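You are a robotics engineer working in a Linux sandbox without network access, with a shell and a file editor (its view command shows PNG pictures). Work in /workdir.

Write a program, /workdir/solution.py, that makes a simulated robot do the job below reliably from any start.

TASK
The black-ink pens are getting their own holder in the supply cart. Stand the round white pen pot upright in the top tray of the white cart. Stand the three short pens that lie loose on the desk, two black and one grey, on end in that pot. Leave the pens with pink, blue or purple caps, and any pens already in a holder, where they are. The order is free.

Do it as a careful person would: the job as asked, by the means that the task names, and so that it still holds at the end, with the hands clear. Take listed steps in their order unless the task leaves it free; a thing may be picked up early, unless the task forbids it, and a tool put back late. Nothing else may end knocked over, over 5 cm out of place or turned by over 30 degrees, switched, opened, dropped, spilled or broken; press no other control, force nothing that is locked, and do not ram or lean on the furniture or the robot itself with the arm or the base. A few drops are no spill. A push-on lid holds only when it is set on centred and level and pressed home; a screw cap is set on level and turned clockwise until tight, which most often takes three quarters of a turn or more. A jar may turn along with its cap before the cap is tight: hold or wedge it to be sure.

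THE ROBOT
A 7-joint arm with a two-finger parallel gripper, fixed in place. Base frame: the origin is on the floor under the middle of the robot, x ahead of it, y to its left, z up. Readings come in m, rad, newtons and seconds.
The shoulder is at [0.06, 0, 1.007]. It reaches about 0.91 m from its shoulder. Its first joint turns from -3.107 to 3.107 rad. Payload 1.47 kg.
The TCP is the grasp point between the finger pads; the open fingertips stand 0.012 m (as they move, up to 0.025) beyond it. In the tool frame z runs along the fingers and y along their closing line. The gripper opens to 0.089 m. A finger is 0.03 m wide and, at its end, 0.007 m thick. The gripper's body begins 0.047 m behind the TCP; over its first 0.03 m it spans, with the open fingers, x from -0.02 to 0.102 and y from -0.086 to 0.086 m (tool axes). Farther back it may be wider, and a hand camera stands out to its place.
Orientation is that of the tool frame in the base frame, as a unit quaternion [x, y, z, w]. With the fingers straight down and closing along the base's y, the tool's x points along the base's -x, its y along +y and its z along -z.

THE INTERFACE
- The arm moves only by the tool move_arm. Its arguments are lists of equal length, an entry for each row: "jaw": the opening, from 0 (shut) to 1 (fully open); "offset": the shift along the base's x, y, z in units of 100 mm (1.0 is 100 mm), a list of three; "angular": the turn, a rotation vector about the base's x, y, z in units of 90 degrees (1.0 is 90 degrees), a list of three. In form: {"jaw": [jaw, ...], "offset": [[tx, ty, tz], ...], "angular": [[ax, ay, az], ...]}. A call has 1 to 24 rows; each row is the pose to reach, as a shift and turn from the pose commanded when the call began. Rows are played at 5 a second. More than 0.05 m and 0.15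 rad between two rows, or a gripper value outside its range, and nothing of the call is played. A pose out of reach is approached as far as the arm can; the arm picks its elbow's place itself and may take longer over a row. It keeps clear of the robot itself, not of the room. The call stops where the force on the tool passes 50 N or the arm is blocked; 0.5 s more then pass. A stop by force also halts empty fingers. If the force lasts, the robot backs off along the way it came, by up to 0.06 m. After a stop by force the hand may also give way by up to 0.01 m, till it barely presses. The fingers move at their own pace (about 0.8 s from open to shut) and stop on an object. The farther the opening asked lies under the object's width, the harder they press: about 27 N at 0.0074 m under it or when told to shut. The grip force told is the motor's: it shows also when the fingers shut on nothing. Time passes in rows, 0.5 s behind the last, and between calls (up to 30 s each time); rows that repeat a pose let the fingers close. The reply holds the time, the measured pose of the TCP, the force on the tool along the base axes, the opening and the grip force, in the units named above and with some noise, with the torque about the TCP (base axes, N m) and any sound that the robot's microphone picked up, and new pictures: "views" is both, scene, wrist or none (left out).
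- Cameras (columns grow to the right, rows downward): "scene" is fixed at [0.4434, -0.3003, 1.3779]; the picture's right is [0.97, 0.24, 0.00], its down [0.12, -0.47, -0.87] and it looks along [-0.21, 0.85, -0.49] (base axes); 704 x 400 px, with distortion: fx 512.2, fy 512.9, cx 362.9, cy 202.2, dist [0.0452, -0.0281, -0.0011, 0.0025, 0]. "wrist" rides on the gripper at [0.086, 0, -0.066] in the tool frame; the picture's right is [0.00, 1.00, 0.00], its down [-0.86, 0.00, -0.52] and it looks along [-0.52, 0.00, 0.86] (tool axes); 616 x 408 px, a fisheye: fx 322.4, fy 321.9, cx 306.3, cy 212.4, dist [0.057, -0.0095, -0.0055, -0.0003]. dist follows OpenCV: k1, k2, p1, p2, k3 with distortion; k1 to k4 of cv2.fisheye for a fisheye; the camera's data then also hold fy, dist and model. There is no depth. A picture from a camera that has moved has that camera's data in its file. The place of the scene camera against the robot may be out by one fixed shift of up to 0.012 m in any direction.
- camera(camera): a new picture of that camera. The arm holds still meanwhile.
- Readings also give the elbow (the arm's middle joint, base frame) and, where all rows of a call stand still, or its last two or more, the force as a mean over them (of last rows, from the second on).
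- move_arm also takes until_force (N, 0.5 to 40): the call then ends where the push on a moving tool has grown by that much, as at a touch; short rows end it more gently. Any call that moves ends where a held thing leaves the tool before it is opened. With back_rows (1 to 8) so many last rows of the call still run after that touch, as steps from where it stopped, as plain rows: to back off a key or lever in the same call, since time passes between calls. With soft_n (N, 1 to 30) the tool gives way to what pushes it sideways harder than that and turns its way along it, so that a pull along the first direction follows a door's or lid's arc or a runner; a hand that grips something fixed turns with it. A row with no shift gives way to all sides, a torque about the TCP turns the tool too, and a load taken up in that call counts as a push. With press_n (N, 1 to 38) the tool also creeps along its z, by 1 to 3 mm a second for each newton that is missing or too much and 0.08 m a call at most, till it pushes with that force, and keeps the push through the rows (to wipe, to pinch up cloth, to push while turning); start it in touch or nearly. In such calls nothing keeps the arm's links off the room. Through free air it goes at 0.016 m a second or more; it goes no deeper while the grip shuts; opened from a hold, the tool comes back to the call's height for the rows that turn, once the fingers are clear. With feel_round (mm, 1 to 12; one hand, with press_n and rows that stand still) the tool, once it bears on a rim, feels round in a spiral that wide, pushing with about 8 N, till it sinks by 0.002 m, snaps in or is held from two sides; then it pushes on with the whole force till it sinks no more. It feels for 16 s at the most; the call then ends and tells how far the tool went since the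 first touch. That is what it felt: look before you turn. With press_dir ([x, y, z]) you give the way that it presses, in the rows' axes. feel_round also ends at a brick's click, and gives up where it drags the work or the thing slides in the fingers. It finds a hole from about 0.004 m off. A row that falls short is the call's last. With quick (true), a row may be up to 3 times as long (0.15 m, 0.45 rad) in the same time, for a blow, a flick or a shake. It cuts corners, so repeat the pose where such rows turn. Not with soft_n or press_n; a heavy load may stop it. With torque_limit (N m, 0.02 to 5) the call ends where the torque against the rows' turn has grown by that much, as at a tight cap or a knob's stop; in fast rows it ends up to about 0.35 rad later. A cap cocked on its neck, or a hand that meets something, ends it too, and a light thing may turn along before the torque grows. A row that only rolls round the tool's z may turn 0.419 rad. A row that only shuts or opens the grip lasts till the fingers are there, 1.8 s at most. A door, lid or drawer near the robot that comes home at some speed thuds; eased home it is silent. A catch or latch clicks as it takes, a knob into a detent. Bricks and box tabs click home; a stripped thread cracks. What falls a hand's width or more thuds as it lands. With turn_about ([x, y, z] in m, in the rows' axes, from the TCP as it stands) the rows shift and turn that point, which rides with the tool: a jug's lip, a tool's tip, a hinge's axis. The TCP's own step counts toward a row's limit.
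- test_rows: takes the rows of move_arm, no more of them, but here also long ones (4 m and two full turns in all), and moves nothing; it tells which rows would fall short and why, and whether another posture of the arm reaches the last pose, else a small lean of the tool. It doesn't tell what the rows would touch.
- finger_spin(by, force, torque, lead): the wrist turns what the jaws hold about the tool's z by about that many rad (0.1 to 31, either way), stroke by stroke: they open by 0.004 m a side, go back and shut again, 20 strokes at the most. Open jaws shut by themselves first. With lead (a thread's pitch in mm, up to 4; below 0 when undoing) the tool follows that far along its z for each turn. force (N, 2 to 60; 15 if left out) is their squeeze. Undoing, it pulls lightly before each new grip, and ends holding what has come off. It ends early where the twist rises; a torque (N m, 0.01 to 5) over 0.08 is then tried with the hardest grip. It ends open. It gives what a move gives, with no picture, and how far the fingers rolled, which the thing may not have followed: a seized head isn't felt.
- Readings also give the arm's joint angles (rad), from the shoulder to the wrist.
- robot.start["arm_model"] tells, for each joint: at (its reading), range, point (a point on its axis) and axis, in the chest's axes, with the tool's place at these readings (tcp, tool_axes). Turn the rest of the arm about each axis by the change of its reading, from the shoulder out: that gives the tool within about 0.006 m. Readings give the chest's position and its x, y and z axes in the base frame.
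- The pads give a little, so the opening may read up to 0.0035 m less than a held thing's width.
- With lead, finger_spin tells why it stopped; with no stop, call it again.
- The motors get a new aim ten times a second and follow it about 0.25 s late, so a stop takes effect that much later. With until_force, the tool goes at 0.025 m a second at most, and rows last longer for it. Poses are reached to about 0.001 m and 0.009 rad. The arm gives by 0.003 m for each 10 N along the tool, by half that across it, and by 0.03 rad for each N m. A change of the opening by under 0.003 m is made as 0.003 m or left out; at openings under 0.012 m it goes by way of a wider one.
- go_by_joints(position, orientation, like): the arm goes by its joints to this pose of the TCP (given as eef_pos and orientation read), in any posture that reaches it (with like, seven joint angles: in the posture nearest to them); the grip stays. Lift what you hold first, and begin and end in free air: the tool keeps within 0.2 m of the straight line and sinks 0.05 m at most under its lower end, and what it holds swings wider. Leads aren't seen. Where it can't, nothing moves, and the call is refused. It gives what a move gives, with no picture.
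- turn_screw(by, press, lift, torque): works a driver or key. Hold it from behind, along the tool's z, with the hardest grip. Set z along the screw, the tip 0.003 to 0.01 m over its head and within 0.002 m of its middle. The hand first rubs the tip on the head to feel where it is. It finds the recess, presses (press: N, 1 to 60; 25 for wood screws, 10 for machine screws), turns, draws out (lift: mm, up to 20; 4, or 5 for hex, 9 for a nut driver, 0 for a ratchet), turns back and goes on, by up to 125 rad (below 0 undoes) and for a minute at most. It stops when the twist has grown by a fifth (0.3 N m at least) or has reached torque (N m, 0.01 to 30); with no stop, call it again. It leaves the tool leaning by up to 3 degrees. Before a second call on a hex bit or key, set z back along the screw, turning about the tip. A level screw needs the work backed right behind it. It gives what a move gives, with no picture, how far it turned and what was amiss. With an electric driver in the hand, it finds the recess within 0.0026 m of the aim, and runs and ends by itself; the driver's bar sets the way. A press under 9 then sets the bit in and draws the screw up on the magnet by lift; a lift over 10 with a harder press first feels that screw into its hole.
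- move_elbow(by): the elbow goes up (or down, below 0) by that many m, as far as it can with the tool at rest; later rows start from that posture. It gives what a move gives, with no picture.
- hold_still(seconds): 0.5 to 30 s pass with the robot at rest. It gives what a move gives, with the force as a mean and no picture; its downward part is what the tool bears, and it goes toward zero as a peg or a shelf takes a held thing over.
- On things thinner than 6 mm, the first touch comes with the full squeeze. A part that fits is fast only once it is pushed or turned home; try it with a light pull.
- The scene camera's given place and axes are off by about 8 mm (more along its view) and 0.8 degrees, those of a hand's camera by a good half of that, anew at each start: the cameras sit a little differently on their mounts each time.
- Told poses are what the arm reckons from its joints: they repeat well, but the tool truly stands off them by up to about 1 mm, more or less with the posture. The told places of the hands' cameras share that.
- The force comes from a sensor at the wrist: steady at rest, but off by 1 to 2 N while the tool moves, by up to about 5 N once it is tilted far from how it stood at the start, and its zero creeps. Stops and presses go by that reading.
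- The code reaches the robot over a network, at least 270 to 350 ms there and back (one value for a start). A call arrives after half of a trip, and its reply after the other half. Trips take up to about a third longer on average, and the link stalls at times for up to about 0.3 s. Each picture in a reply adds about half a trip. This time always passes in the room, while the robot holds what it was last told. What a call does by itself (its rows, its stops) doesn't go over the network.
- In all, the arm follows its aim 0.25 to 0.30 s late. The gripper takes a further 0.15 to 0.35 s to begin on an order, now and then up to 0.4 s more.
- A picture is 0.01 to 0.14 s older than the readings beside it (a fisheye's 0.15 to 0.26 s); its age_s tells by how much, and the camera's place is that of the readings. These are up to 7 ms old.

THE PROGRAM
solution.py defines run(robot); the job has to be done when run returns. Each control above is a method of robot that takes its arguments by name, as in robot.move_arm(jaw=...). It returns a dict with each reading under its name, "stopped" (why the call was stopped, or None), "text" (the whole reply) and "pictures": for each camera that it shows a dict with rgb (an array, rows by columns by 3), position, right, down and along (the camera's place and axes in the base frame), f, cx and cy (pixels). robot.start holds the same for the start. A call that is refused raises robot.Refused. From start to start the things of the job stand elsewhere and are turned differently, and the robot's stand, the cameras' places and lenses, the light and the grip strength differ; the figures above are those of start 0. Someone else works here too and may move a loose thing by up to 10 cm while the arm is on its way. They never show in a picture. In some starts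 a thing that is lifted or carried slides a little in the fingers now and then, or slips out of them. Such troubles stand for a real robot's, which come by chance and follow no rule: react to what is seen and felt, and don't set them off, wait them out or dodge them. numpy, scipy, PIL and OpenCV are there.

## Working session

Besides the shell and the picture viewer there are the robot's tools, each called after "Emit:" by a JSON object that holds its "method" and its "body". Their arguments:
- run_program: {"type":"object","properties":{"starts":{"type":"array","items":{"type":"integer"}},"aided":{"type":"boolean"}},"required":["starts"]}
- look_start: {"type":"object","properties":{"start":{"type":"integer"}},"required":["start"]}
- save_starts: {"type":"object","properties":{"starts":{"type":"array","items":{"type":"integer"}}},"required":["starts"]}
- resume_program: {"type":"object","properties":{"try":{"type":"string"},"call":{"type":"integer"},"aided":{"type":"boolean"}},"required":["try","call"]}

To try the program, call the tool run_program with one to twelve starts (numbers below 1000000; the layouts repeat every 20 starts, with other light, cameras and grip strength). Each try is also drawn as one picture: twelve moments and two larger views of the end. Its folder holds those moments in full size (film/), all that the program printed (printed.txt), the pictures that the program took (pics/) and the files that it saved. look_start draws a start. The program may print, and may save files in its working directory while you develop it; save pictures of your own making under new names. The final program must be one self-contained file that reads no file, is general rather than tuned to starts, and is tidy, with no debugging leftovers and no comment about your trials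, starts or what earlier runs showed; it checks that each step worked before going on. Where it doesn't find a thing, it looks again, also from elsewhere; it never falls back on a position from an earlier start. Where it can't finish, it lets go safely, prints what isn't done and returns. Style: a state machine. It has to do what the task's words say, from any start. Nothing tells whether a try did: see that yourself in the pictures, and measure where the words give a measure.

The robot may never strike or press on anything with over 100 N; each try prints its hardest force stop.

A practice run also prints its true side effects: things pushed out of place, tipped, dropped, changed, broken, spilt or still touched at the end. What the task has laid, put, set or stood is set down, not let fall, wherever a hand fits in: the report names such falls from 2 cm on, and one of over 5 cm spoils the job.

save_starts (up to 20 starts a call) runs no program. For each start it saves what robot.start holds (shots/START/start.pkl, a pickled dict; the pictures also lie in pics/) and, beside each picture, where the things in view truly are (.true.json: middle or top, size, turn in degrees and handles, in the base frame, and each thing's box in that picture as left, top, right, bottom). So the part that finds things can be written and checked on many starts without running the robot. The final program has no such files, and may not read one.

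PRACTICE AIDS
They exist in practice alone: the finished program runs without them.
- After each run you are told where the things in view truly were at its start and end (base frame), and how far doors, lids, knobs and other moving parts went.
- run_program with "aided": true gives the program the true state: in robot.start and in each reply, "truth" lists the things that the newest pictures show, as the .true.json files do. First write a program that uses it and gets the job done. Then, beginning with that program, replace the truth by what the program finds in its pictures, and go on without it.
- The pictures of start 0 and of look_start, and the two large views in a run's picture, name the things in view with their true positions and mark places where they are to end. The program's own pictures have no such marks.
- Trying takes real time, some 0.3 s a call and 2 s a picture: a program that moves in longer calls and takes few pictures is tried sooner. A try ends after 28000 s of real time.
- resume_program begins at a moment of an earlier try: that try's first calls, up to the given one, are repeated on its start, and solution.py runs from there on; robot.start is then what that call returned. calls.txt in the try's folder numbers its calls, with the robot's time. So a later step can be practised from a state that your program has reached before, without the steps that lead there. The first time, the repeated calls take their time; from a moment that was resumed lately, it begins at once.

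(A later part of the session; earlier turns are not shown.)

Emit:
{"method": "run_program", "body": {"starts": [0], "aided": true}}

```text
start 0: the program ran to its end; ended at 34 s after 26 calls; force stops 0; side effects: none; picture: runs/002_start0/film.png
truly, at the start (base frame, m): pen pot middle [0.491, 0.637, 0.809], turned -87.0 degrees; cart top tray top [0.0, 0.6, 0.692], turned 0.0 degrees; drawing pen middle [0.45, 0.362, 0.766], turned 0.0 degrees; drawing pen middle [0.53, 0.392, 0.766], turned 0.0 degrees; fineliner middle [0.6, 0.389, 0.765], turned 0.0 degrees; brush pen cap middle [0.178, 0.593, 0.855], turned 15.0 degrees; brush pen cap middle [0.164, 0.593, 0.855], turned -50.0 degrees; brush pen cap middle [0.149, 0.593, 0.855], turned 5.0 degrees; brush pen cap middle [0.135, 0.593, 0.855], turned -50.0 degrees; brush pen cap middle [0.115, 0.593, 0.855], turned 5.0 degrees; brush pen cap middle [0.1, 0.593, 0.855], turned -35.0 degrees; brush pen cap middle [0.178, 0.607, 0.855], turned -23.0 degrees; brush pen cap middle [0.164, 0.607, 0.855], turned 85.0 degrees; brush pen cap middle [0.193, 0.607, 0.855], turned 80.0 degrees; brush pen cap middle [0.086, 0.593, 0.855], turned -105.0 degrees; brush pen cap middle [0.135, 0.607, 0.855], turned -70.0 degrees
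truly, at the end (base frame, m): pen pot middle [0.491, 0.637, 0.809], turned -87.0 degrees; cart top tray top [0.0, 0.6, 0.692], turned 0.0 degrees; drawing pen middle [0.45, 0.362, 0.766], turned 0.0 degrees; drawing pen middle [0.53, 0.392, 0.766], turned 0.0 degrees; fineliner middle [0.6, 0.389, 0.765], turned 0.0 degrees; drawing pen cap middle [0.45, 0.418, 0.766], turned 0.0 degrees; drawing pen cap middle [0.53, 0.448, 0.766], turned 0.0 degrees; fineliner cap middle [0.6, 0.443, 0.766], turned 0.0 degrees; brush pen cap middle [0.667, 0.509, 0.766], turned 177.0 degrees; brush pen cap middle [0.723, 0.504, 0.766], turned -177.0 degrees; brush pen middle [0.671, 0.585, 0.766], turned 177.0 degrees; brush pen middle [0.719, 0.58, 0.766], turned -177.0 degrees; brush pen cap middle [0.193, 0.607, 0.855], turned 80.0 degrees; brush pen cap middle [0.178, 0.593, 0.855], turned 15.0 degrees; brush pen cap middle [0.193, 0.622, 0.855], turned -129.0 degrees; brush pen cap middle [0.178, 0.607, 0.855], turned -23.0 degrees
7, 0.03] | torque: [-0.01, 0.03, 0.04] | opening: 0.0888 | grip_force: 0.1 | joint angles: [0.635, -0.002, 0.065, 2.37, -0.037, 0.162, 0.042] | elbow: [0.1001, 0.0329, 1.3002] | joints allow a turn about the tool's z of: [2.967, -2.967] | chest position: [0.0, 0.0001, 1.007] | chest axes: [[1.0, 0.0, 0.0], [0.0, 1.0, 0.0], [0.0, 0.0, 1.0]]
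   want [0.4808 0.3553 0.9512] rot err 0.0019900963100107365
t: 24.1 | eef_pos: [0.4799, 0.3553, 0.9504] | orientation: [0.896, 0.327, 0.283, -0.102] | force: [0.1, -0.3, 0.0] | mean force: [0.09, -0.32, 0.04] | torque: [0.01, 0.05, 0.06] | opening: 0.0528 | grip_force: 0.0 | joint angles: [0.635, -0.002, 0.066, 2.37, -0.012, 0.162, 0.012] | elbow: [0.1, 0.0339, 1.3] | joints allow a turn about the tool's z of: [2.967, -2.967] | chest position: [0.0, 0.0001, 1.007] | chest axes: [[1.0, 0.0, 0.0], [0.0, 1.0, 0.0], [0.0, 0.0, 1.0]]
   want [0.4799 0.3554 0.9505] rot err 0.0066231262133601525
t: 27.1 | eef_pos: [0.4799, 0.3553, 0.9504] | orientation: [0.896, 0.327, 0.283, -0.102] | force: [0.1, -0.2, 0.1] | mean force: [0.08, -0.31, 0.06] | torque: [-0.01, 0.05, 0.05] | opening: 0.0268 | grip_force: 0.1 | joint angles: [0.635, -0.002, 0.066, 2.37, -0.012, 0.162, 0.012] | elbow: [0.1, 0.0339, 1.3] | joints allow a turn about the tool's z of: [2.967, -2.967] | chest position: [0.0, 0.0001, 1.007] | chest axes: [[1.0, 0.0, 0.0], [0.0, 1.0, 0.0], [0.0, 0.0, 1.0]]
   want [0.4799 0.3553 0.9504] rot err 0.0
t: 30.0 | eef_pos: [0.4799, 0.3553, 0.9504] | orientation: [0.896, 0.327, 0.283, -0.102] | force: [0.1, -0.3, 0.1] | mean force: [0.11, -0.32, 0.07] | torque: [0.0, 0.04, 0.05] | opening: 0.0108 | grip_force: 0.1 | joint angles: [0.635, -0.002, 0.066, 2.37, -0.012, 0.162, 0.012] | elbow: [0.1002, 0.0331, 1.2998] | joints allow a turn about the tool's z of: [2.967, -2.967] | chest position: [0.0, 0.0001, 1.007] | chest axes: [[1.0, 0.0, 0.0], [0.0, 1.0, 0.0], [0.0, 0.0, 1.0]]
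   want [0.4799 0.3553 0.9504] rot err 0.0
t: 32.9 | eef_pos: [0.4799, 0.3553, 0.9504] | orientation: [0.896, 0.327, 0.283, -0.102] | force: [0.1, -0.4, 0.1] | mean force: [0.13, -0.31, 0.08] | torque: [0.02, 0.05, 0.06] | opening: 0.0 | grip_force: 21.9 | joint angles: [0.635, -0.002, 0.066, 2.37, -0.012, 0.162, 0.012] | elbow: [0.1002, 0.0339, 1.3] | joints allow a turn about the tool's z of: [2.967, -2.967] | chest position: [0.0, 0.0001, 1.007] | chest axes: [[1.0, 0.0, 0.0], [0.0, 1.0, 0.0], [0.0, 0.0, 1.0]]
   want [0.4799 0.3553 0.9504] rot err 0.0
```

```bash
cd /workdir/runs/002_start0; ls . pics; head -c 3000 calls.txt; grep -n "dict_keys" -A14 printed.txt | cut -c1-900; grep -n "{'" printed.txt | cut -c1-1200; grep "want" printed.txt; grep -o "eef_pos[^|]*" printed.txt
cat > /workdir/dev/mont.py <<'EOF'
import sys,cv2,numpy as np
def mont(ims,cols,out,scale=1):
    ims=[cv2.imread(i) if isinstance(i,str) else i for i in ims]
    H=max(i.shape[0] for i in ims); W=max(i.shape[1] for i in ims)
    rows=(len(ims)+cols-1)//cols
    M=np.zeros((rows*H,cols*W,3),np.uint8)
    for k,i in enumerate(ims):
        if i.ndim==2: i=cv2.cvtColor(i,cv2.COLOR_GRAY2BGR)
        M[k//cols*H:k//cols*H+i.shape[0],k%cols*W:k%cols*W+i.shape[1]]=i
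    if scale!=1: M=cv2.resize(M,None,fx=scale,fy=scale,interpolation=cv2.INTER_AREA if scale<1 else cv2.INTER_CUBIC)
    cv2.imwrite(out,M)
if __name__=='__main__':
    mont(sys.argv[3:],int(sys.argv[1]),'/tmp/m.png',float(sys.argv[2]))
EOF
python3 /workdir/dev/mont.py 2 1 $(ls pics/*wrist.png | sed -n '2,6p;9p')
```

```text
.:
calls.txt
film
film.png
pics
printed.txt
shots.pkl
solution.py

pics:
000_scene.json
000_scene.png
000_wrist.json
000_wrist.png
003_wrist.json
003_wrist.png
005_wrist.json
005_wrist.png
008_wrist.json
008_wrist.png
010_wrist.json
010_wrist.png
016_wrist.json
016_wrist.png
017_scene.json
017_scene.png
019_wrist.json
019_wrist.png
020_scene.json
020_scene.png
022_wrist.json
022_wrist.png
023_scene.json
023_scene.png
025_wrist.json
025_wrist.png
026_scene.json
026_scene.png
028_wrist.json
028_wrist.png
029_scene.json
029_scene.png
1 5.0 s move_arm
2 5.3 s camera
3 7.5 s move_arm
4 7.8 s camera
5 11.4 s move_arm
6 11.8 s camera
7 15.0 s move_arm
8 15.3 s camera
9 15.8 s test_rows
10 16.1 s test_rows
11 19.3 s move_arm
12 20.9 s move_arm
13 21.2 s camera
14 21.7 s camera
15 24.1 s move_arm
16 24.4 s camera
17 24.9 s camera
18 27.1 s move_arm
19 27.4 s camera
20 27.8 s camera
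21 30.0 s move_arm
22 30.3 s camera
23 30.7 s camera
24 32.9 s move_arm
25 33.2 s camera
26 33.7 s camera
9:dict_keys(['stopped', 'text', 'taken', 'truth', 'pictures'])
10-taken
11-{'stopped': None, 'text': 'would fall short: row 2 (row 2: the arm is stretched; short by 0.32 m and 0.0 rad; no clear posture reaches the last pose from here)', 'would fall short': 'row 2 (row 2: the arm is stretched; short by 0.32 m and 0.0 rad; no clear posture reaches the last pose from here)', 'truth': [{'name': 'pen pot', 'centre': [0.491, 0.637, 0.809], 'size': [0.082, 0.082, 0.098], 'yaw': -87.0, 'tilt': 0, 'foot_top_z': [0.76, 0.858]}, {'name': 'cart top tray', 'top': [0.0, 0.6, 0.692], 'size': [0.39, 0.27], 'yaw': 0.0}, {'name': 'drawing pen', 'centre': [0.45, 0.362, 0.766], 'size': [0.011, 0.011, 0.124], 'yaw': 0.0, 'tilt': 90, 'foot_top_z': [0.759, 0.773]}, {'name': 'drawing pen', 'centre': [0.53, 0.392, 0.766], 'size': [0.011, 0.011, 0.124], 'yaw': 0.0, 'tilt': 90, 'foot_top_z': [0.759, 0.772]}, {'name': 'fineliner', 'centre': [0.6, 0.389, 0.765], 'size': [0.01, 0.01, 0.1
12-{'stopped': None, 'text': 'every row is in reach', 'every row is in reach': '', 'truth': [{'name': 'pen pot', 'centre': [0.491, 0.637, 0.809], 'size': [0.082, 0.082, 0.098], 'yaw': -87.0, 'tilt': 0, 'foot_top_z': [0.76, 0.858]}, {'name': 'cart top tray', 'top': [0.0, 0.6, 0.692], 'size': [0.39, 0.27], 'yaw': 0.0}, {'name': 'drawing pen', 'centre': [0.45, 0.362, 0.766], 'size': [0.011, 0.011, 0.124], 'yaw': 0.0, 'tilt': 90, 'foot_top_z': [0.759, 0.773]}, {'name': 'drawing pen', 'centre': [0.53, 0.392, 0.766], 'size': [0.011, 0.011, 0.124], 'yaw': 0.0, 'tilt': 90, 'foot_top_z': [0.759, 0.772]}, {'name': 'fineliner', 'centre': [0.6, 0.389, 0.765], 'size': [0.01, 0.01, 0.119], 'yaw': 0.0, 'tilt': 90, 'foot_top_z':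 [0.759, 0.771]}], 'pictures': {}}
13-t: 19.3 | eef_pos: [0.4808, 0.3553, 0.9512] | orientation: [0.897, 0.324, 0.283, -0.1] | force: [0.0, 0.0, 0.1] | torque: [-0.04, 0.02, 0.03] | opening: 0.0888 | grip_force: 0.1 | joint angles: [0.635, -0.002, 0.065, 2.367, -0.038, 0.166, 0.044] | elbow: [0.1001, 0.0329, 1.3002] | joints allow a turn about the tool's z of: [2.967, -2.967] | chest position: [0.0, 0.0001, 1.007] | chest axes: [[1.0, 0.0, 0.0], [0.0, 1.0, 0.0], [0.0, 0.0, 1.0]]
14-   want [0.4807 0.3543 0.95  ] rot err 0.00901512666599352
15-t: 20.9 | eef_pos: [0.4799, 0.3554, 0.9505] | orientation: [0.897, 0.324, 0.283, -0.101] | force: [0.0, -0.2, 0.0] | mean force: [0.06, -0.17, 0.03] | torque: [-0.01, 0.03, 0.04] | opening: 0.0888 | grip_force: 0.1 | joint angles: [0.635, -0.002, 0.065, 2.37, -0.037, 0.162, 0.042] | elbow: [0.1001, 0.0329, 1.3002] | joints allow a turn about the tool's z of: [2.967, -2.967] | chest position: [0.0, 0.0001, 1.007] | chest axes: [[1.0, 0.0, 0.0], [0.0, 1.0, 0.0], [0.0, 0.0, 1.0]]
16-   want [0.4808 0.3553 0.9512] rot err 0.0019900963100107365
17-t: 24.1 | eef_pos: [0.4799, 0.3553, 0.9504] | orientation: [0.896, 0.327, 0.283, -0.102] | force: [0.1, -0.3, 0.0] | mean force: [0.09, -0.32, 0.04] | torque: [0.01, 0.05, 0.06] | opening: 0.0528 | grip_force: 0.0 | joint angles: [0.635, -0.002, 0.066, 2.37, -0.012, 0.162, 0.012] | elbow: [0.1, 0.0339, 1.3] | joints allow a turn about the tool's z of: [2.967, -2.967] | chest position: [0.0, 0.0001, 1.007] | chest axes: [[1.0, 0.0, 0.0], [0.0, 1.0, 0.0], [0.0, 0.0, 1.0]]
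18-   want [0.4799 0.3554 0.9505] rot err 0.0066231262133601525
19-t: 27.1 | eef_pos: [0.4799, 0.3553, 0.9504] | orientation: [0.896, 0.327, 0.283, -0.102] | force: [0.1, -0.2, 0.1] | mean force: [0.08, -0.31, 0.06] | torque: [-0.01, 0.05, 0.05] | opening: 0.0268 | grip_force: 0.1 | joint angles: [0.635, -0.002, 0.066, 2.37, -0.012, 0.162, 0.012] | elbow: [0.1, 0.0339, 1.3] | joints allow a turn about the tool's z of: [2.967, -2.967] | chest position: [0.0, 0.0001, 1.007] | chest axes: [[1.0, 0.0, 0.0], [0.0, 1.0, 0.0], [0.0, 0.0, 1.0]]
20-   want [0.4799 0.3553 0.9504] rot err 0.0
21-t: 30.0 | eef_pos: [0.4799, 0.3553, 0.9504] | orientation: [0.896, 0.327, 0.283, -0.102] | force: [0.1, -0.3, 0.1] | mean force: [0.11, -0.32, 0.07] | torque: [0.0, 0.04, 0.05] | opening: 0.0108 | grip_force: 0.1 | joint angles: [0.635, -0.002, 0.066, 2.37, -0.012, 0.162, 0.012] | elbow: [0.1002, 0.0331, 1.2998] | joints allow a turn about the tool's z of: [2.967, -2.967] | chest position: [0.0, 0.0001, 1.007] | chest axes: [[1.0, 0.0, 0.0], [0.0, 1.0, 0.0], [0.0, 0.0, 1.0]]
22-   want [0.4799 0.3553 0.9504] rot err 0.0
23-t: 32.9 | eef_pos: [0.4799, 0.3553, 0.9504] | orientation: [0.896, 0.327, 0.283, -0.102] | force: [0.1, -0.4, 0.1] | mean force: [0.13, -0.31, 0.08] | torque: [0.02, 0.05, 0.06] | opening: 0.0 | grip_force: 21.9 | joint angles: [0.635, -0.002, 0.066, 2.37, -0.012, 0.162, 0.012] | elbow: [0.1002, 0.0339, 1.3] | joints allow a turn about the tool's z of: [2.967, -2.967] | chest position: [0.0, 0.0001, 1.007] | chest axes: [[1.0, 0.0, 0.0], [0.0, 1.0, 0.0], [0.0, 0.0, 1.0]]
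11:{'stopped': None, 'text': 'would fall short: row 2 (row 2: the arm is stretched; short by 0.32 m and 0.0 rad; no clear posture reaches the last pose from here)', 'would fall short': 'row 2 (row 2: the arm is stretched; short by 0.32 m and 0.0 rad; no clear posture reaches the last pose from here)', 'truth': [{'name': 'pen pot', 'centre': [0.491, 0.637, 0.809], 'size': [0.082, 0.082, 0.098], 'yaw': -87.0, 'tilt': 0, 'foot_top_z': [0.76, 0.858]}, {'name': 'cart top tray', 'top': [0.0, 0.6, 0.692], 'size': [0.39, 0.27], 'yaw': 0.0}, {'name': 'drawing pen', 'centre': [0.45, 0.362, 0.766], 'size': [0.011, 0.011, 0.124], 'yaw': 0.0, 'tilt': 90, 'foot_top_z': [0.759, 0.773]}, {'name': 'drawing pen', 'centre': [0.53, 0.392, 0.766], 'size': [0.011, 0.011, 0.124], 'yaw': 0.0, 'tilt': 90, 'foot_top_z': [0.759, 0.772]}, {'name': 'fineliner', 'centre': [0.6, 0.389, 0.765], 'size': [0.01, 0.01, 0.119], 'yaw': 0.0, 'tilt': 90, 'foot_top_z': [0.759, 0.771]}], 'pictures': {}}
12:{'stopped': None, 'text': 'every row is in reach', 'every row is in reach': '', 'truth': [{'name': 'pen pot', 'centre': [0.491, 0.637, 0.809], 'size': [0.082, 0.082, 0.098], 'yaw': -87.0, 'tilt': 0, 'foot_top_z': [0.76, 0.858]}, {'name': 'cart top tray', 'top': [0.0, 0.6, 0.692], 'size': [0.39, 0.27], 'yaw': 0.0}, {'name': 'drawing pen', 'centre': [0.45, 0.362, 0.766], 'size': [0.011, 0.011, 0.124], 'yaw': 0.0, 'tilt': 90, 'foot_top_z': [0.759, 0.773]}, {'name': 'drawing pen', 'centre': [0.53, 0.392, 0.766], 'size': [0.011, 0.011, 0.124], 'yaw': 0.0, 'tilt': 90, 'foot_top_z': [0.759, 0.772]}, {'name': 'fineliner', 'centre': [0.6, 0.389, 0.765], 'size': [0.01, 0.01, 0.119], 'yaw': 0.0, 'tilt': 90, 'foot_top_z': [0.759, 0.771]}], 'pictures': {}}
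   want [0.2079 0.4776 1.15  ] rot err 0.002406618297322561
   want [0.0164 0.4981 1.15  ] rot err 0.0022352752252662107
   want [0.4136 0.3536 1.15  ] rot err 0.007186802922503997
   want [0.56 0.   1.15] rot err 0.002854291694328715
   want [0.4807 0.3543 0.95  ] rot err 0.00901512666599352
   want [0.4808 0.3553 0.9512] rot err 0.0019900963100107365
   want [0.4799 0.3554 0.9505] rot err 0.0066231262133601525
   want [0.4799 0.3553 0.9504] rot err 0.0
   want [0.4799 0.3553 0.9504] rot err 0.0
   want [0.4799 0.3553 0.9504] rot err 0.0
eef_pos: [0.2075, 0.4777, 1.1501] 
eef_pos: [0.0166, 0.4982, 1.1496] 
eef_pos: [0.4144, 0.3537, 1.1501] 
eef_pos: [0.5599, -0.001, 1.1497] 
eef_pos: [0.4808, 0.3553, 0.9512] 
eef_pos: [0.4799, 0.3554, 0.9505] 
eef_pos: [0.4799, 0.3553, 0.9504] 
eef_pos: [0.4799, 0.3553, 0.9504] 
eef_pos: [0.4799, 0.3553, 0.9504] 
eef_pos: [0.4799, 0.3553, 0.9504] 
```

View /tmp/m.png

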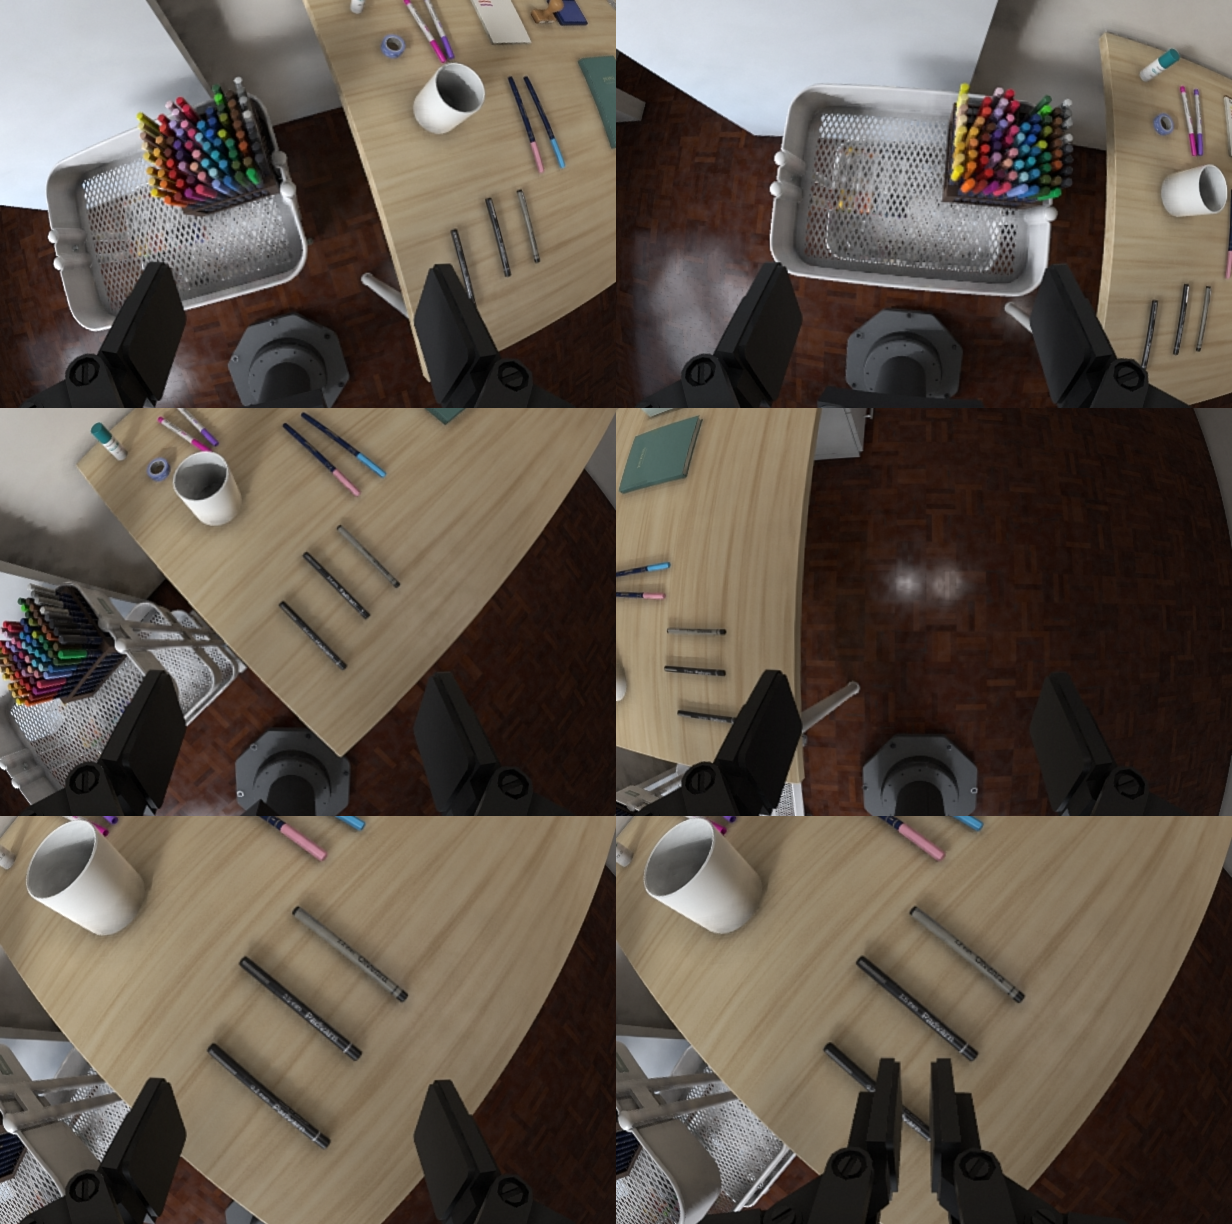

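```bash
cd /workdir/runs/002_start0; python3 -c "
import cv2,sys
sys.path.insert(0,'/workdir/dev')
from mont import mont
a=cv2.imread('pics/026_scene.png')[0:260,330:600]
b=cv2.imread('/workdir/shots/0/pics/000_scene.png')[0:170,180:350]
c=cv2.imread('/workdir/shots/8/pics/000_scene.png')[0:170,60:280]
mont([cv2.resize(a,None,fx=2.2,fy=2.2,interpolation=2),cv2.resize(b,None,fx=3,fy=3,interpolation=2),cv2.resize(c,None,fx=2.6,fy=2.6,interpolation=2)],3,'/tmp/m.png')
"
```

```text
(no output)
```

View /tmp/m.png

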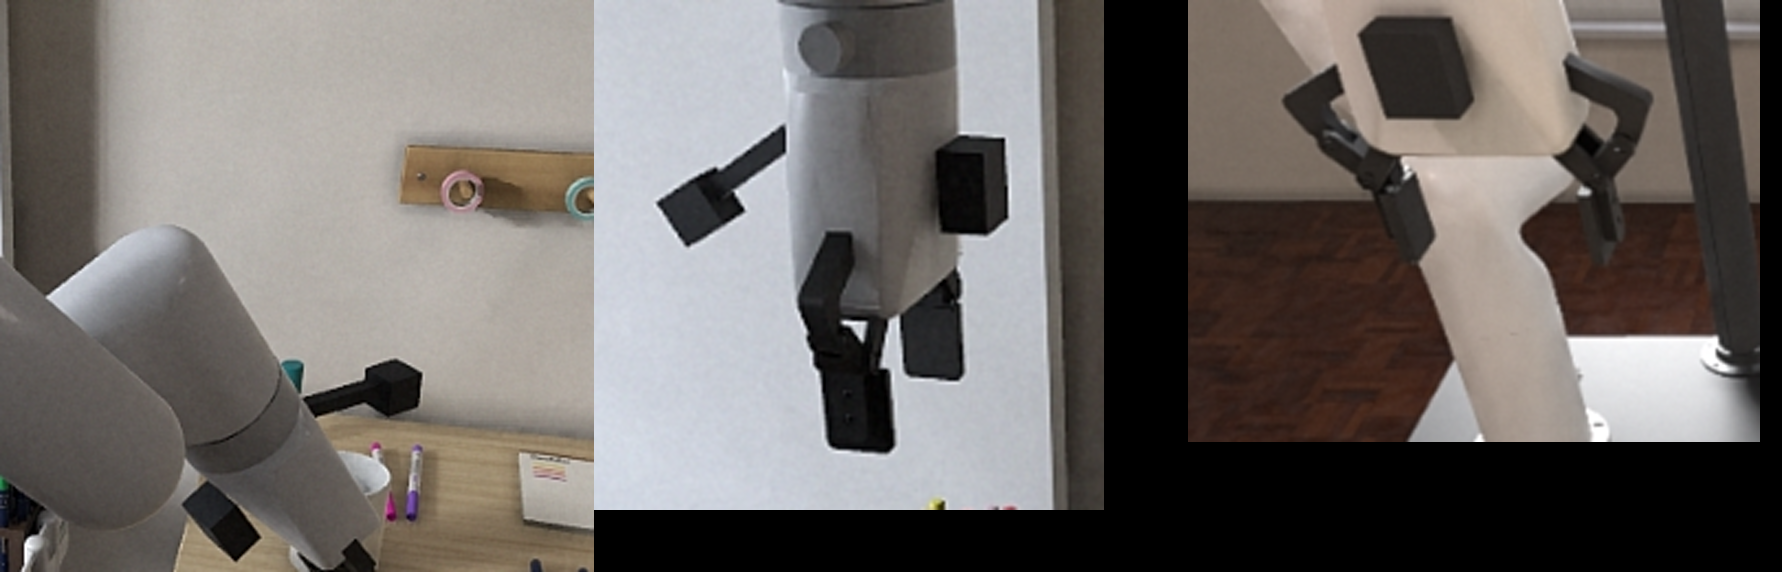

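```bash
cd /workdir; cat > solution.py <<'EOF'
import numpy as np, pickle
from scipy.spatial.transform import Rotation as Rot
UP=np.array([0,0,1.]); D=np.radians
SH=np.array([0.06,0,1.007])
def wrap(a): return (a+np.pi)%(2*np.pi)-np.pi
def dirv(a): return np.array([np.cos(a),np.sin(a),0])
def azim(p): return np.arctan2(p[1],p[0]-0.06)
def hand(heading,tilt):
    h=dirv(heading)
    x=np.cos(tilt)*h+np.sin(tilt)*UP; z=np.sin(tilt)*h-np.cos(tilt)*UP
    return np.column_stack([x,np.cross(z,x),z])
LOG=[]
class Arm:
    def __init__(s,robot):
        s.r=robot; s.last=robot.start; s.jaw=1.0; s.sync(); s.truth=robot.start['truth']
    def sync(s):
        s.p=np.array(s.last['eef_pos']); s.R=Rot.from_quat(s.last['orientation']).as_matrix()
    def follow(s,poses,tag='',**kw):
        for i in range(0,len(poses),24):
            ch=poses[i:i+24]; p,R=s.p,s.R
            s.last=s.r.move_arm(jaw=[s.jaw]*len(ch),offset=[((q-p)*10).tolist() for q,_ in ch],angular=[(Rot.from_matrix(Q@R.T).as_rotvec()/(np.pi/2)).tolist() for _,Q in ch],**kw)
            L=s.last; e=np.array(L['eef_pos'])-ch[-1][0]
            extra={k:v for k,v in L.items() if k not in('text','truth','pictures','t','eef_pos','orientation','force','torque','opening','grip_force','joint angles','elbow','chest position','chest axes','mean force',"joints allow a turn about the tool's z of") and v is not None}
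            print(tag,L['t'],L['eef_pos'],'e',(e*1000).round(1),'F',L.get('mean force',L['force']),'op',L['opening'],L['grip_force'],np.round(L['joint angles'],2),extra)
            if L['stopped'] or np.linalg.norm(e)>0.005:
                s.sync(); return False
            s.p,s.R=ch[-1]
        return True
    def angles(s):
        y=s.R[:,1]; return np.arctan2(y[1],y[0])+np.pi/2, np.arctan2(s.R[2,0],-s.R[2,2])
    def go(s,p,hd,t,step=0.035,**kw):
        h0,t0=s.angles(); a0,a1=azim(s.p),azim(p)
        h0=a0+wrap(h0-a0); hd=a1+wrap(hd-a1)
        n=int(max(np.linalg.norm(p-s.p)/step,np.hypot(hd-h0,t-t0)/0.11,1))+1
        return s.follow([(s.p+(p-s.p)*k/n,hand(h0+(hd-h0)*k/n,t0+(t-t0)*k/n)) for k in range(1,n+1)]+[(p,hand(hd,t))],**kw)
    def shift(s,d,step=0.02,**kw):
        n=int(np.ceil(np.linalg.norm(d)/step))
        return s.follow([(s.p+d*k/n,s.R) for k in range(1,n+1)],**kw)
    def grip(s,j,n=3,**kw):
        s.jaw=j; return s.follow([(s.p,s.R)]*n,**kw)
    def look(s,tag):
        r=s.r.camera(camera='wrist'); s.truth=r['truth']
        LOG.append(dict(tag=tag,pic=r['pictures']['wrist'],truth=r['truth'],read={k:v for k,v in s.last.items() if k not in('truth','pictures')}))
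        Rm=Rot.from_quat(s.last['orientation']).as_matrix()
        for x in s.truth:
            if x['name'] in('pen pot','drawing pen','fineliner'):
                rel=(np.array(x['centre'])-s.last['eef_pos'])@Rm
                if np.linalg.norm(rel)<0.1: print('    see',tag,x['name'],x['centre'],x['yaw'],x['tilt'],'tool',(rel*1000).round(1))
    def get(s,*names): return [x for x in s.truth if x['name'] in names]
def polar(az,r,z): return np.array([0.06+r*np.cos(az),r*np.sin(az),z])
def run(robot):
    try: job(robot)
    finally: pickle.dump(LOG,open('log.pkl','wb'))
def job(robot):
    a=Arm(robot)
    tray=a.get('cart top tray')[0]; pot=np.array(a.get('pen pot')[0]['centre'])
    ty=D(tray['yaw']); spot=np.array(tray['top'])-0.06*dirv(ty)
    az=azim(spot)
    a.go(polar(az,0.5,1.15),az,D(35),tag='survey'); a.look('tray')
    az=azim(pot)
    a.go(polar(az,0.55,1.15),az,D(35),tag='survey'); a.look('desk')
    for attempt in range(3):
        for k in range(3):
            pot=np.array(a.get('pen pot')[0]['centre']); az=azim(pot)
            r=np.linalg.norm((pot-SH)[:2]); t=D(38) if r<0.82 else D(48)
            g=pot+UP*(0.049-0.017); z=hand(az,t)[:,2]
            a.go(g-z*0.06+UP*0.02,az,t,tag='prepot'); a.look('prepot')
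            if np.linalg.norm(np.array(a.get('pen pot')[0]['centre'])-pot)<0.003: break
            print('POT MOVED')
        a.go(g,az,t,step=0.01,tag='atpot'); a.look('atpot')
        if np.linalg.norm(np.array(a.get('pen pot')[0]['centre'])-pot)>0.004:
            print('POT MOVED LATE'); a.shift(-z*0.06+UP*0.02); continue
        a.grip(0,tag='grip')
        a.shift(UP*0.04,step=0.01,tag='lift'); a.look('potlift')
        if a.last['opening']<0.06: print('LOST POT'); a.grip(1); a.look('lost'); continue
        a.shift(UP*0.12,tag='lift'); a.look('potup')
        if a.last['opening']<0.06: print('LOST POT'); a.grip(1); a.look('lost'); continue
        h=azim(spot)
        ok=a.go(np.array([spot[0],spot[1],a.p[2]]),h,t,step=0.025,tag='carry'); a.look('potcarry')
        if a.last['opening']<0.06: print('LOST POT'); return
        break
    a.shift(UP*(0.692+0.081+0.025-a.p[2]),tag='down'); a.look('potdown')
    a.shift(-UP*0.04,step=0.002,until_force=3,tag='touch')
    a.grip(1,tag='open'); a.look('potset')
    a.shift(-a.R[:,2]*0.06+UP*0.02,step=0.015,tag='back'); a.look('potback')
    a.shift(UP*0.17,step=0.035,tag='up')
    spot=np.array(a.get('pen pot')[0]['centre'])
    done=0; T0=D(45)
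    for attempt in range(6):
        az=ty+D(42)
        a.go(polar(az,0.5,1.08),az,D(35),tag='survey'); a.look('pens')
        pens=[x for x in a.get('drawing pen','fineliner') if x['tilt']>70 and x['centre'][2]>0.75]
        if not pens: break
        pen=pens[0]
        a.jaw=0.36
        for k in range(3):
            c=np.array(pen['centre']); hd=D(pen['yaw']+90)
            if abs(wrap(hd-azim(c)))>np.pi/2+0.2: hd+=np.pi
            g=c-dirv(hd)*(0.062-0.018+0.0067); g[2]=0.76+0.028
            a.go(g+UP*0.05-dirv(hd)*0.02,hd,T0,tag='prepen'); a.look('prepen')
            pen=min(a.get('drawing pen','fineliner'),key=lambda x:np.linalg.norm(x['centre']-c))
            if np.linalg.norm(pen['centre']-c)<0.003: break
            print('PEN MOVED')
        a.go(g+UP*0.008,hd,T0,step=0.015,tag='low'); a.look('penlow')
        a.shift(-UP*0.016,step=0.001,until_force=3,tag='touch')
        a.shift(UP*0.0015,tag='ease')
        a.grip(0,tag='grip'); a.look('pengrip')
        a.shift(UP*0.04,step=0.01,tag='lift'); a.look('penlift')
        if a.last['opening']<0.004: print('LOST PEN'); a.grip(1); continue
        a.go(a.p+UP*0.2,hd,D(10),tag='lift'); a.look('penup')
        if a.last['opening']<0.004: print('LOST PEN'); a.grip(1); continue
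        h=azim(spot)+D(100); t=D(-25); R=hand(h,t)
        pd=np.array([np.cos(T0),0,np.sin(T0)])
        tip=np.array([-0.015,0,0.0245])+np.array([np.sin(T0),0,-np.cos(T0)])*0.0045+pd*0.122
        goal=np.array([spot[0],spot[1],0.699])+dirv(h)*0.015+R[:,1]*[0,0.018,-0.018][done]
        w=R@pd
        up=goal-w*0.125-R@tip
        a.go(np.array([up[0],up[1],a.p[2]]),h,t,step=0.03,tag='carry'); a.look('pencarry')
        if a.last['opening']<0.004: print('LOST PEN'); a.grip(1); continue
        a.go(up,h,t,step=0.02,tag='hover'); a.look('penhover')
        a.shift(w*0.1,step=0.01,tag='in',until_force=3)
        a.shift(w*0.04,step=0.002,until_force=2.5,tag='touch'); 
        print('   tip z',(a.p+a.R@tip)[2]); a.look('penin')
        a.grip(0.3,tag='open'); a.look('penout')
        a.shift(UP*0.1,step=0.02,tag='up'); a.look('penafter')
        a.shift(UP*0.08,step=0.03,tag='up'); a.jaw=1
        done+=1
        if done==3: break
EOF
```

```text
(no output)
```

Emit:
{"method": "run_program", "body": {"starts": [0], "aided": true}}

```text
start 0: the program ran to its end; ended at 182 s after 104 calls; force stops 0; side effects: pen pot tipped; picture: runs/003_start0/film.png
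truly, at the start (base frame, m): pen pot middle [0.491, 0.637, 0.809], turned -87.0 degrees; cart top tray top [0.0, 0.6, 0.692], turned 0.0 degrees; drawing pen middle [0.45, 0.362, 0.766], turned 0.0 degrees; drawing pen middle [0.53, 0.392, 0.766], turned 0.0 degrees; fineliner middle [0.6, 0.389, 0.765], turned 0.0 degrees; brush pen cap middle [0.178, 0.593, 0.855], turned 15.0 degrees; brush pen cap middle [0.164, 0.593, 0.855], turned -50.0 degrees; brush pen cap middle [0.149, 0.593, 0.855], turned 5.0 degrees; brush pen cap middle [0.135, 0.593, 0.855], turned -50.0 degrees; brush pen cap middle [0.115, 0.593, 0.855], turned 5.0 degrees; brush pen cap middle [0.1, 0.593, 0.855], turned -35.0 degrees; brush pen cap middle [0.178, 0.607, 0.855], turned -23.0 degrees; brush pen cap middle [0.164, 0.607, 0.855], turned 85.0 degrees; brush pen cap middle [0.193, 0.607, 0.855], turned 80.0 degrees; brush pen cap middle [0.086, 0.593, 0.855], turned -105.0 degrees; brush pen cap middle [0.135, 0.607, 0.855], turned -70.0 degrees
truly, at the end (base frame, m): pen pot middle [-0.162, 0.514, 0.732], turned 9.0 degrees; cart top tray top [0.0, 0.6, 0.692], turned 0.0 degrees; drawing pen middle [-0.032, 0.617, 0.698], turned 83.0 degrees; drawing pen middle [-0.003, 0.586, 0.704], turned -76.0 degrees; fineliner middle [0.6, 0.389, 0.765], turned 0.0 degrees; brush pen cap middle [0.061, 0.612, 0.855], turned -57.0 degrees; brush pen cap middle [0.056, 0.625, 0.855], turned -55.0 degrees; brush pen cap middle [0.056, 0.636, 0.855], turned -84.0 degrees; brush pen cap middle [0.077, 0.596, 0.855], turned -81.0 degrees; brush pen cap middle [0.077, 0.611, 0.855], turned 13.0 degrees; brush pen cap middle [0.056, 0.655, 0.855], turned -104.0 degrees; brush pen cap middle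 [0.077, 0.622, 0.855], turned -1.0 degrees; brush pen cap middle [0.071, 0.641, 0.855], turned -125.0 degrees; brush pen cap middle [0.09, 0.593, 0.855], turned -105.0 degrees; brush pen cap middle [0.056, 0.67, 0.855], turned -125.0 degrees; brush pen cap middle [0.091, 0.607, 0.855], turned -10.0 degrees
was asked; the commanded pose now lies on the row's line, as far along as the tool got"}
ease 151.7 [0.531, 0.3414, 0.7893] e [-0.1 -0.2 -0.6] F [-0.3, -0.3, -0.3] op 0.0324 0.1 [ 1.02  0.65 -0.66  1.98  1.6   1.02 -2.27] {}
grip 153.7 [0.531, 0.3414, 0.7893] e [-0.1 -0.2 -0.6] F [-0.28, -0.29, -0.26] op 0.0112 26.8 [ 1.02  0.65 -0.66  1.98  1.6   1.02 -2.27] {}
    see pengrip drawing pen [0.53, 0.392, 0.766] 1.0 90 tool [18.9 -1.1 52.4]
    see pengrip fineliner [0.6, 0.389, 0.765] 0.0 90 tool [16.  68.9 51.1]
lift 155.8 [0.5302, 0.341, 0.8302] e [-0.9 -0.6  0.3] F [-0.3, -0.1, -0.3] op 0.0112 26.4 [ 1.04  0.55 -0.7   2.    1.5   1.01 -2.19] {}
    see penlift drawing pen [0.53, 0.392, 0.807] 1.0 90 tool [19.3 -0.4 52.6]
lift 158.5 [0.5303, 0.3411, 1.0302] e [-0.8 -0.5  0.3] F [-0.1, -0.2, -0.1] op 0.0112 27.4 [ 1.37  0.45 -1.02  1.52  0.55  1.34 -1.28] {}
    see penup drawing pen [0.53, 0.368, 0.98] 10.0 128 tool [17.9 -0.5 54.1]
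carry 164.0 [-0.0089, 0.5917, 1.0296] e [-0.8  0.1 -0.3] F [0.1, 0.1, 0.0] op 0.0112 27.0 [ 2.24  0.39 -0.5   1.48 -0.26  1.25 -1.66] {}
    see pencarry drawing pen [-0.001, 0.595, 0.973] 127.0 165 tool [16.3  0.1 54.9]
hover 166.5 [-0.0077, 0.5911, 0.9449] e [ 0.4 -0.5 -0.5] F [0.0, 0.0, 0.2] op 0.0112 27.3 [ 2.22  0.43 -0.46  1.66 -0.29  1.05 -1.58] {}
    see penhover drawing pen [0.0, 0.594, 0.888] 127.0 165 tool [16.7 -0.1 55. ]
in 171.8 [-0.0401, 0.5782, 0.8516] e [-0.2 -0.8  0.1] F [0.0, 0.1, 0.1] op 0.0112 27.0 [ 2.26  0.54 -0.44  1.76 -0.29  0.87 -1.46] {}
touch 175.8 [-0.0491, 0.5751, 0.8258] e [ 3.5  1.1 11.9] F [0.1, 0.0, 1.1] op 0.0112 27.1 [ 2.28  0.59 -0.45  1.78 -0.27  0.82 -1.43] {'stopped': "stopped in row 16: the force on the tool changed by as much as was asked; the commanded pose now lies on the row's line, as far along as the tool got", 'stopped in row 16': "the force on the tool changed by as much as was asked; the commanded pose now lies on the row's line, as far along as the tool got"}
   tip z 0.6967661300569069
    see penin drawing pen [-0.042, 0.578, 0.769] 127.0 165 tool [17.2  0.  54.7]
open 178.2 [-0.049, 0.5752, 0.8258] e [0.1 0.1 0. ] F [0.22, 0.01, 0.42] op 0.0268 0.0 [ 2.28  0.59 -0.45  1.78 -0.27  0.82 -1.43] {'heard': 'thud'}
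up 180.4 [-0.0486, 0.5749, 0.9249] e [ 0.5 -0.2 -0.9] F [0.2, -0.2, 0.2] op 0.0268 0.1 [ 2.26  0.44 -0.43  1.69 -0.3   1.04 -1.49] {}
up 182.3 [-0.0491, 0.5749, 1.0048] e [ 0.  -0.2 -1. ] F [0.0, 0.0, 0.0] op 0.0268 0.1 [ 2.12  0.36 -0.24  1.54 -0.37  1.25 -1.51] {}
```

```bash
cd /workdir/runs/003_start0; cut -c1-200 printed.txt | head -52
```

```text
survey 3.8 [-0.0384, 0.4899, 1.1501] e [-0.3 -0.4  0.1] F [-0.1, -0.1, -0.6] op 0.0888 0.1 [ 1.17 -0.42  0.5   2.12  0.34  0.8  -0.24] {}
survey 7.7 [0.3688, 0.456, 1.1499] e [ 0.6  0.5 -0.1] F [-0.1, 0.0, 0.0] op 0.0888 0.1 [ 0.74 -0.2   0.21  1.97  0.08  0.75 -0.05] {}
prepot 11.0 [0.4705, 0.6069, 0.9081] e [ 0.2  0.5 -0.2] F [0.1, 0.0, -0.1] op 0.0888 0.1 [ 0.84  0.61  0.14  1.66 -0.23  0.22  0.17] {}
atpot 14.1 [0.4912, 0.6373, 0.8409] e [ 0.2  0.3 -0.1] F [-0.1, -0.2, 0.0] op 0.0888 0.2 [ 0.88  0.84  0.1   1.47 -0.25  0.18  0.17] {}
    see atpot pen pot [0.491, 0.637, 0.809] -87.0 0 tool [-19.9   0.1  24.9]
grip 16.4 [0.4911, 0.6372, 0.8411] e [0.1 0.2 0.1] F [-0.07, -0.22, 0.06] op 0.082 26.4 [ 0.88  0.84  0.1   1.47 -0.25  0.18  0.18] {}
lift 18.1 [0.4913, 0.6367, 0.8808] e [ 0.3 -0.3 -0.2] F [-0.2, -0.1, -1.4] op 0.082 26.6 [ 0.86  0.77  0.13  1.47 -0.24  0.25  0.16] {}
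    see potlift pen pot [0.49, 0.636, 0.824] -88.0 0 tool [-35.8  -0.7  44.1]
lift 20.6 [0.4911, 0.6371, 1.0004] e [ 0.1  0.1 -0.6] F [-0.2, 0.0, -1.1] op 0.082 27.1 [ 0.83  0.63  0.19  1.36 -0.19  0.51  0.11] {}
    see potup pen pot [0.49, 0.636, 0.944] -88.0 0 tool [-35.8  -0.3  43.6]
carry 26.7 [-0.0604, 0.5999, 1.0009] e [-0.4 -0.1 -0.1] F [-0.1, -0.3, -1.3] op 0.0812 25.3 [ 1.12  0.12  0.65  2.12 -0.21  0.27  0.16] {}
    see potcarry pen pot [-0.059, 0.598, 0.944] -46.0 1 tool [-36.7   0.9  43.5]
down 30.1 [-0.0597, 0.6006, 0.8469] e [ 0.3  0.6 48.9] F [-0.3, -0.3, -0.3] op 0.0 12.7 [ 1.7   0.42 -0.06  2.15 -0.8  -0.13  0.72] {'stopped': 'stopped in row 9: the held thing left the tool; the com
touch 35.5 [-0.0595, 0.6003, 0.8074] e [ 0.2 -0.3  0.5] F [-0.1, -0.3, -0.1] op 0.0 22.4 [ 1.89  0.54 -0.27  2.14 -0.75 -0.26  0.73] {}
open 37.9 [-0.0599, 0.6001, 0.8081] e [-0.2 -0.5  1.2] F [-0.05, -0.32, 0.25] op 0.0888 0.6 [ 1.88  0.54 -0.26  2.14 -0.75 -0.26  0.73] {}
    see potset pen pot [-0.064, 0.591, 0.744] -47.0 6 tool [-46.   -5.5  45.5]
back 40.4 [-0.0528, 0.5639, 0.8741] e [-0.4 -0.5 -0.1] F [0.1, -0.3, -0.4] op 0.0888 0.1 [ 1.64  0.26  0.    2.3  -0.8  -0.11  0.69] {}
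up 42.8 [-0.0521, 0.5634, 1.0441] e [ 0.3 -1.  -0.1] F [-0.1, -0.1, -0.6] op 0.0888 0.0 [ 0.95 -0.11  0.81  2.19  0.2   0.37 -0.15] {}
survey 47.1 [0.432, 0.3339, 1.08] e [ 0.4 -0.7  0. ] F [-0.1, 0.0, 0.1] op 0.0888 0.0 [ 0.44 -0.36  0.26  2.32  0.19  0.56 -0.14] {}
prepen 50.3 [0.45, 0.2904, 0.8379] e [ 0.  -0.9 -0.1] F [0.0, -0.4, -0.1] op 0.032 0.1 [ 0.81  0.2  -0.4   2.35  1.39  0.8  -2.28] {}
low 52.6 [0.4498, 0.3113, 0.7962] e [-0.2  0.   0.2] F [-0.4, -0.2, -0.3] op 0.032 0.1 [ 0.81  0.34 -0.35  2.3   1.54  0.78 -2.39] {}
    see penlow drawing pen [0.45, 0.362, 0.766] 0.0 90 tool [14.2  0.1 57.3]
touch 55.8 [0.4503, 0.3111, 0.7885] e [ 0.3 -0.2  8.5] F [0.0, -0.2, 0.2] op 0.0324 0.0 [ 0.8   0.36 -0.35  2.29  1.56  0.79 -2.41] {'stopped': "stopped in row 10: the force on the tool changed by as 
ease 56.9 [0.4502, 0.3109, 0.7897] e [-0.1 -0.2 -0.3] F [-0.1, -0.3, -0.3] op 0.032 0.0 [ 0.8   0.36 -0.35  2.3   1.55  0.79 -2.41] {}
grip 58.9 [0.4502, 0.311, 0.7896] e [-0.1 -0.1 -0.4] F [-0.09, -0.3, -0.25] op 0.0112 27.2 [ 0.8   0.36 -0.35  2.3   1.55  0.79 -2.41] {}
    see pengrip drawing pen [0.45, 0.362, 0.766] 0.0 90 tool [19.1 -0.3 52.8]
lift 61.0 [0.4491, 0.3113, 0.8296] e [-1.2  0.2 -0.4] F [0.0, -0.3, -0.4] op 0.0112 26.8 [ 0.82  0.24 -0.36  2.32  1.44  0.77 -2.28] {}
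    see penlift drawing pen [0.449, 0.362, 0.806] 0.0 90 tool [19.  -0.2 52.6]
lift 63.7 [0.4499, 0.3111, 1.0303] e [-0.4  0.   0.3] F [-0.1, 0.0, -0.4] op 0.0112 26.8 [ 0.93 -0.02 -0.31  1.91  0.14  1.15 -1.  ] {}
    see penup drawing pen [0.45, 0.339, 0.981] 12.0 126 tool [19.2 -0.2 53.3]
carry 69.0 [-0.0153, 0.6088, 1.0299] e [-0.6  0.5 -0.1] F [0.3, -0.1, 0.0] op 0.0112 26.8 [ 1.65  0.44  0.27  1.35 -0.57  1.38 -1.5 ] {}
    see pencarry drawing pen [-0.009, 0.611, 0.973] 130.0 163 tool [18.4 -0.2 54.3]
hover 71.5 [-0.0154, 0.6084, 0.9453] e [-0.7  0.1 -0.1] F [0.1, 0.0, 0.2] op 0.0112 26.5 [ 1.66  0.48  0.23  1.53 -0.6   1.18 -1.41] {}
    see penhover drawing pen [-0.009, 0.611, 0.888] 130.0 163 tool [18.3  0.4 54.7]
in 76.8 [-0.0472, 0.5955, 0.8518] e [-0.7 -0.2  0.3] F [0.0, 0.1, 0.0] op 0.0112 26.7 [ 1.7   0.58  0.23  1.64 -0.68  1.03 -1.24] {}
touch 80.5 [-0.0551, 0.5929, 0.8289] e [ 4.2  2.2 15. ] F [0.2, 0.1, 0.9] op 0.0112 27.1 [ 1.71  0.61  0.23  1.65 -0.7   1.   -1.2 ] {'stopped': "stopped in row 15: the force on the tool changed by as
   tip z 0.6997950827647555
    see penin pen pot [-0.061, 0.59, 0.741] -46.0 0 tool [43.6 -0.1 76.6]
    see penin drawing pen [-0.049, 0.595, 0.772] 130.0 163 tool [18.6 -0.  54.2]
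open 83.0 [-0.0551, 0.5929, 0.829] e [0.  0.  0.1] F [0.08, 0.02, 0.35] op 0.0268 0.2 [ 1.71  0.61  0.23  1.65 -0.7   1.   -1.2 ] {}
    see penout pen pot [-0.061, 0.59, 0.741] -46.0 0 tool [43.6 -0.1 76.7]
    see penout drawing pen [-0.042, 0.601, 0.77] 129.0 156 tool [11.6  3.  59.8]
up 85.3 [-0.0545, 0.5926, 0.9282] e [ 0.6 -0.3 -0.7] F [0.0, 0.0, -0.1] op 0.0268 0.1 [ 1.69  0.49  0.28  1.56 -0.62  1.19 -1.32] {}
up 87.2 [-0.0545, 0.5928, 1.0081] e [ 0.6 -0.1 -0.8] F [0.1, 0.0, -0.3] op 0.0268 0.2 [ 1.69  0.44  0.31  1.41 -0.58  1.36 -1.41] {}
survey 92.8 [0.3624, 0.371, 1.0693] e [ 0.4 -0.5 -0.5] F [0.0, -0.3, -0.1] op 0.0884 0.1 [ 0.98 -0.33 -0.12  2.24  0.11  0.78 -0.34] {}
survey 94.8 [0.4318, 0.3344, 1.0802] e [ 0.2 -0.2  0.2] F [-0.1, -0.2, 0.0] op 0.0884 0.0 [ 0.79 -0.34 -0.05  2.31 -0.04  0.56  0.03] {}
prepen 100.6 [-0.0969, 0.5561, 0.8375] e [ 0.  -0.4 -0.5] F [0.1, 0.0, 0.0] op 0.0316 0.0 [ 1.53  0.6   0.66  1.88 -1.34  1.19  2.24] {}
    see prepen drawing pen [-0.042, 0.601, 0.77] 129.0 156 tool [ 2.  -0.6 97.9]
low 103.6 [-0.0812, 0.5722, 0.804] e [0.2 3.1 8. ] F [1.6, -0.4, 12.1] op 0.0348 2.5 [ 1.53  0.68  0.61  1.85 -1.42  1.14  2.29] {}
    see penlow pen pot [-0.082, 0.615, 0.742] -32.0 1 tool [-25.9 -33.1  62.5]
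    see penlow drawing pen [-0.067, 0.63, 0.77] 143.0 156 tool [  8.8 -35.8  57.8]
touch 105.6 [-0.0806, 0.5729, 0.8033] e [ 0.6  0.7 15.3] F [0.1, -0.3, 0.0] op 0.032 0.1 [ 1.53  0.68  0.61  1.85 -1.42  1.14  2.29] {'stopped': "stopped in row 4: the force on the tool changed by as 
```

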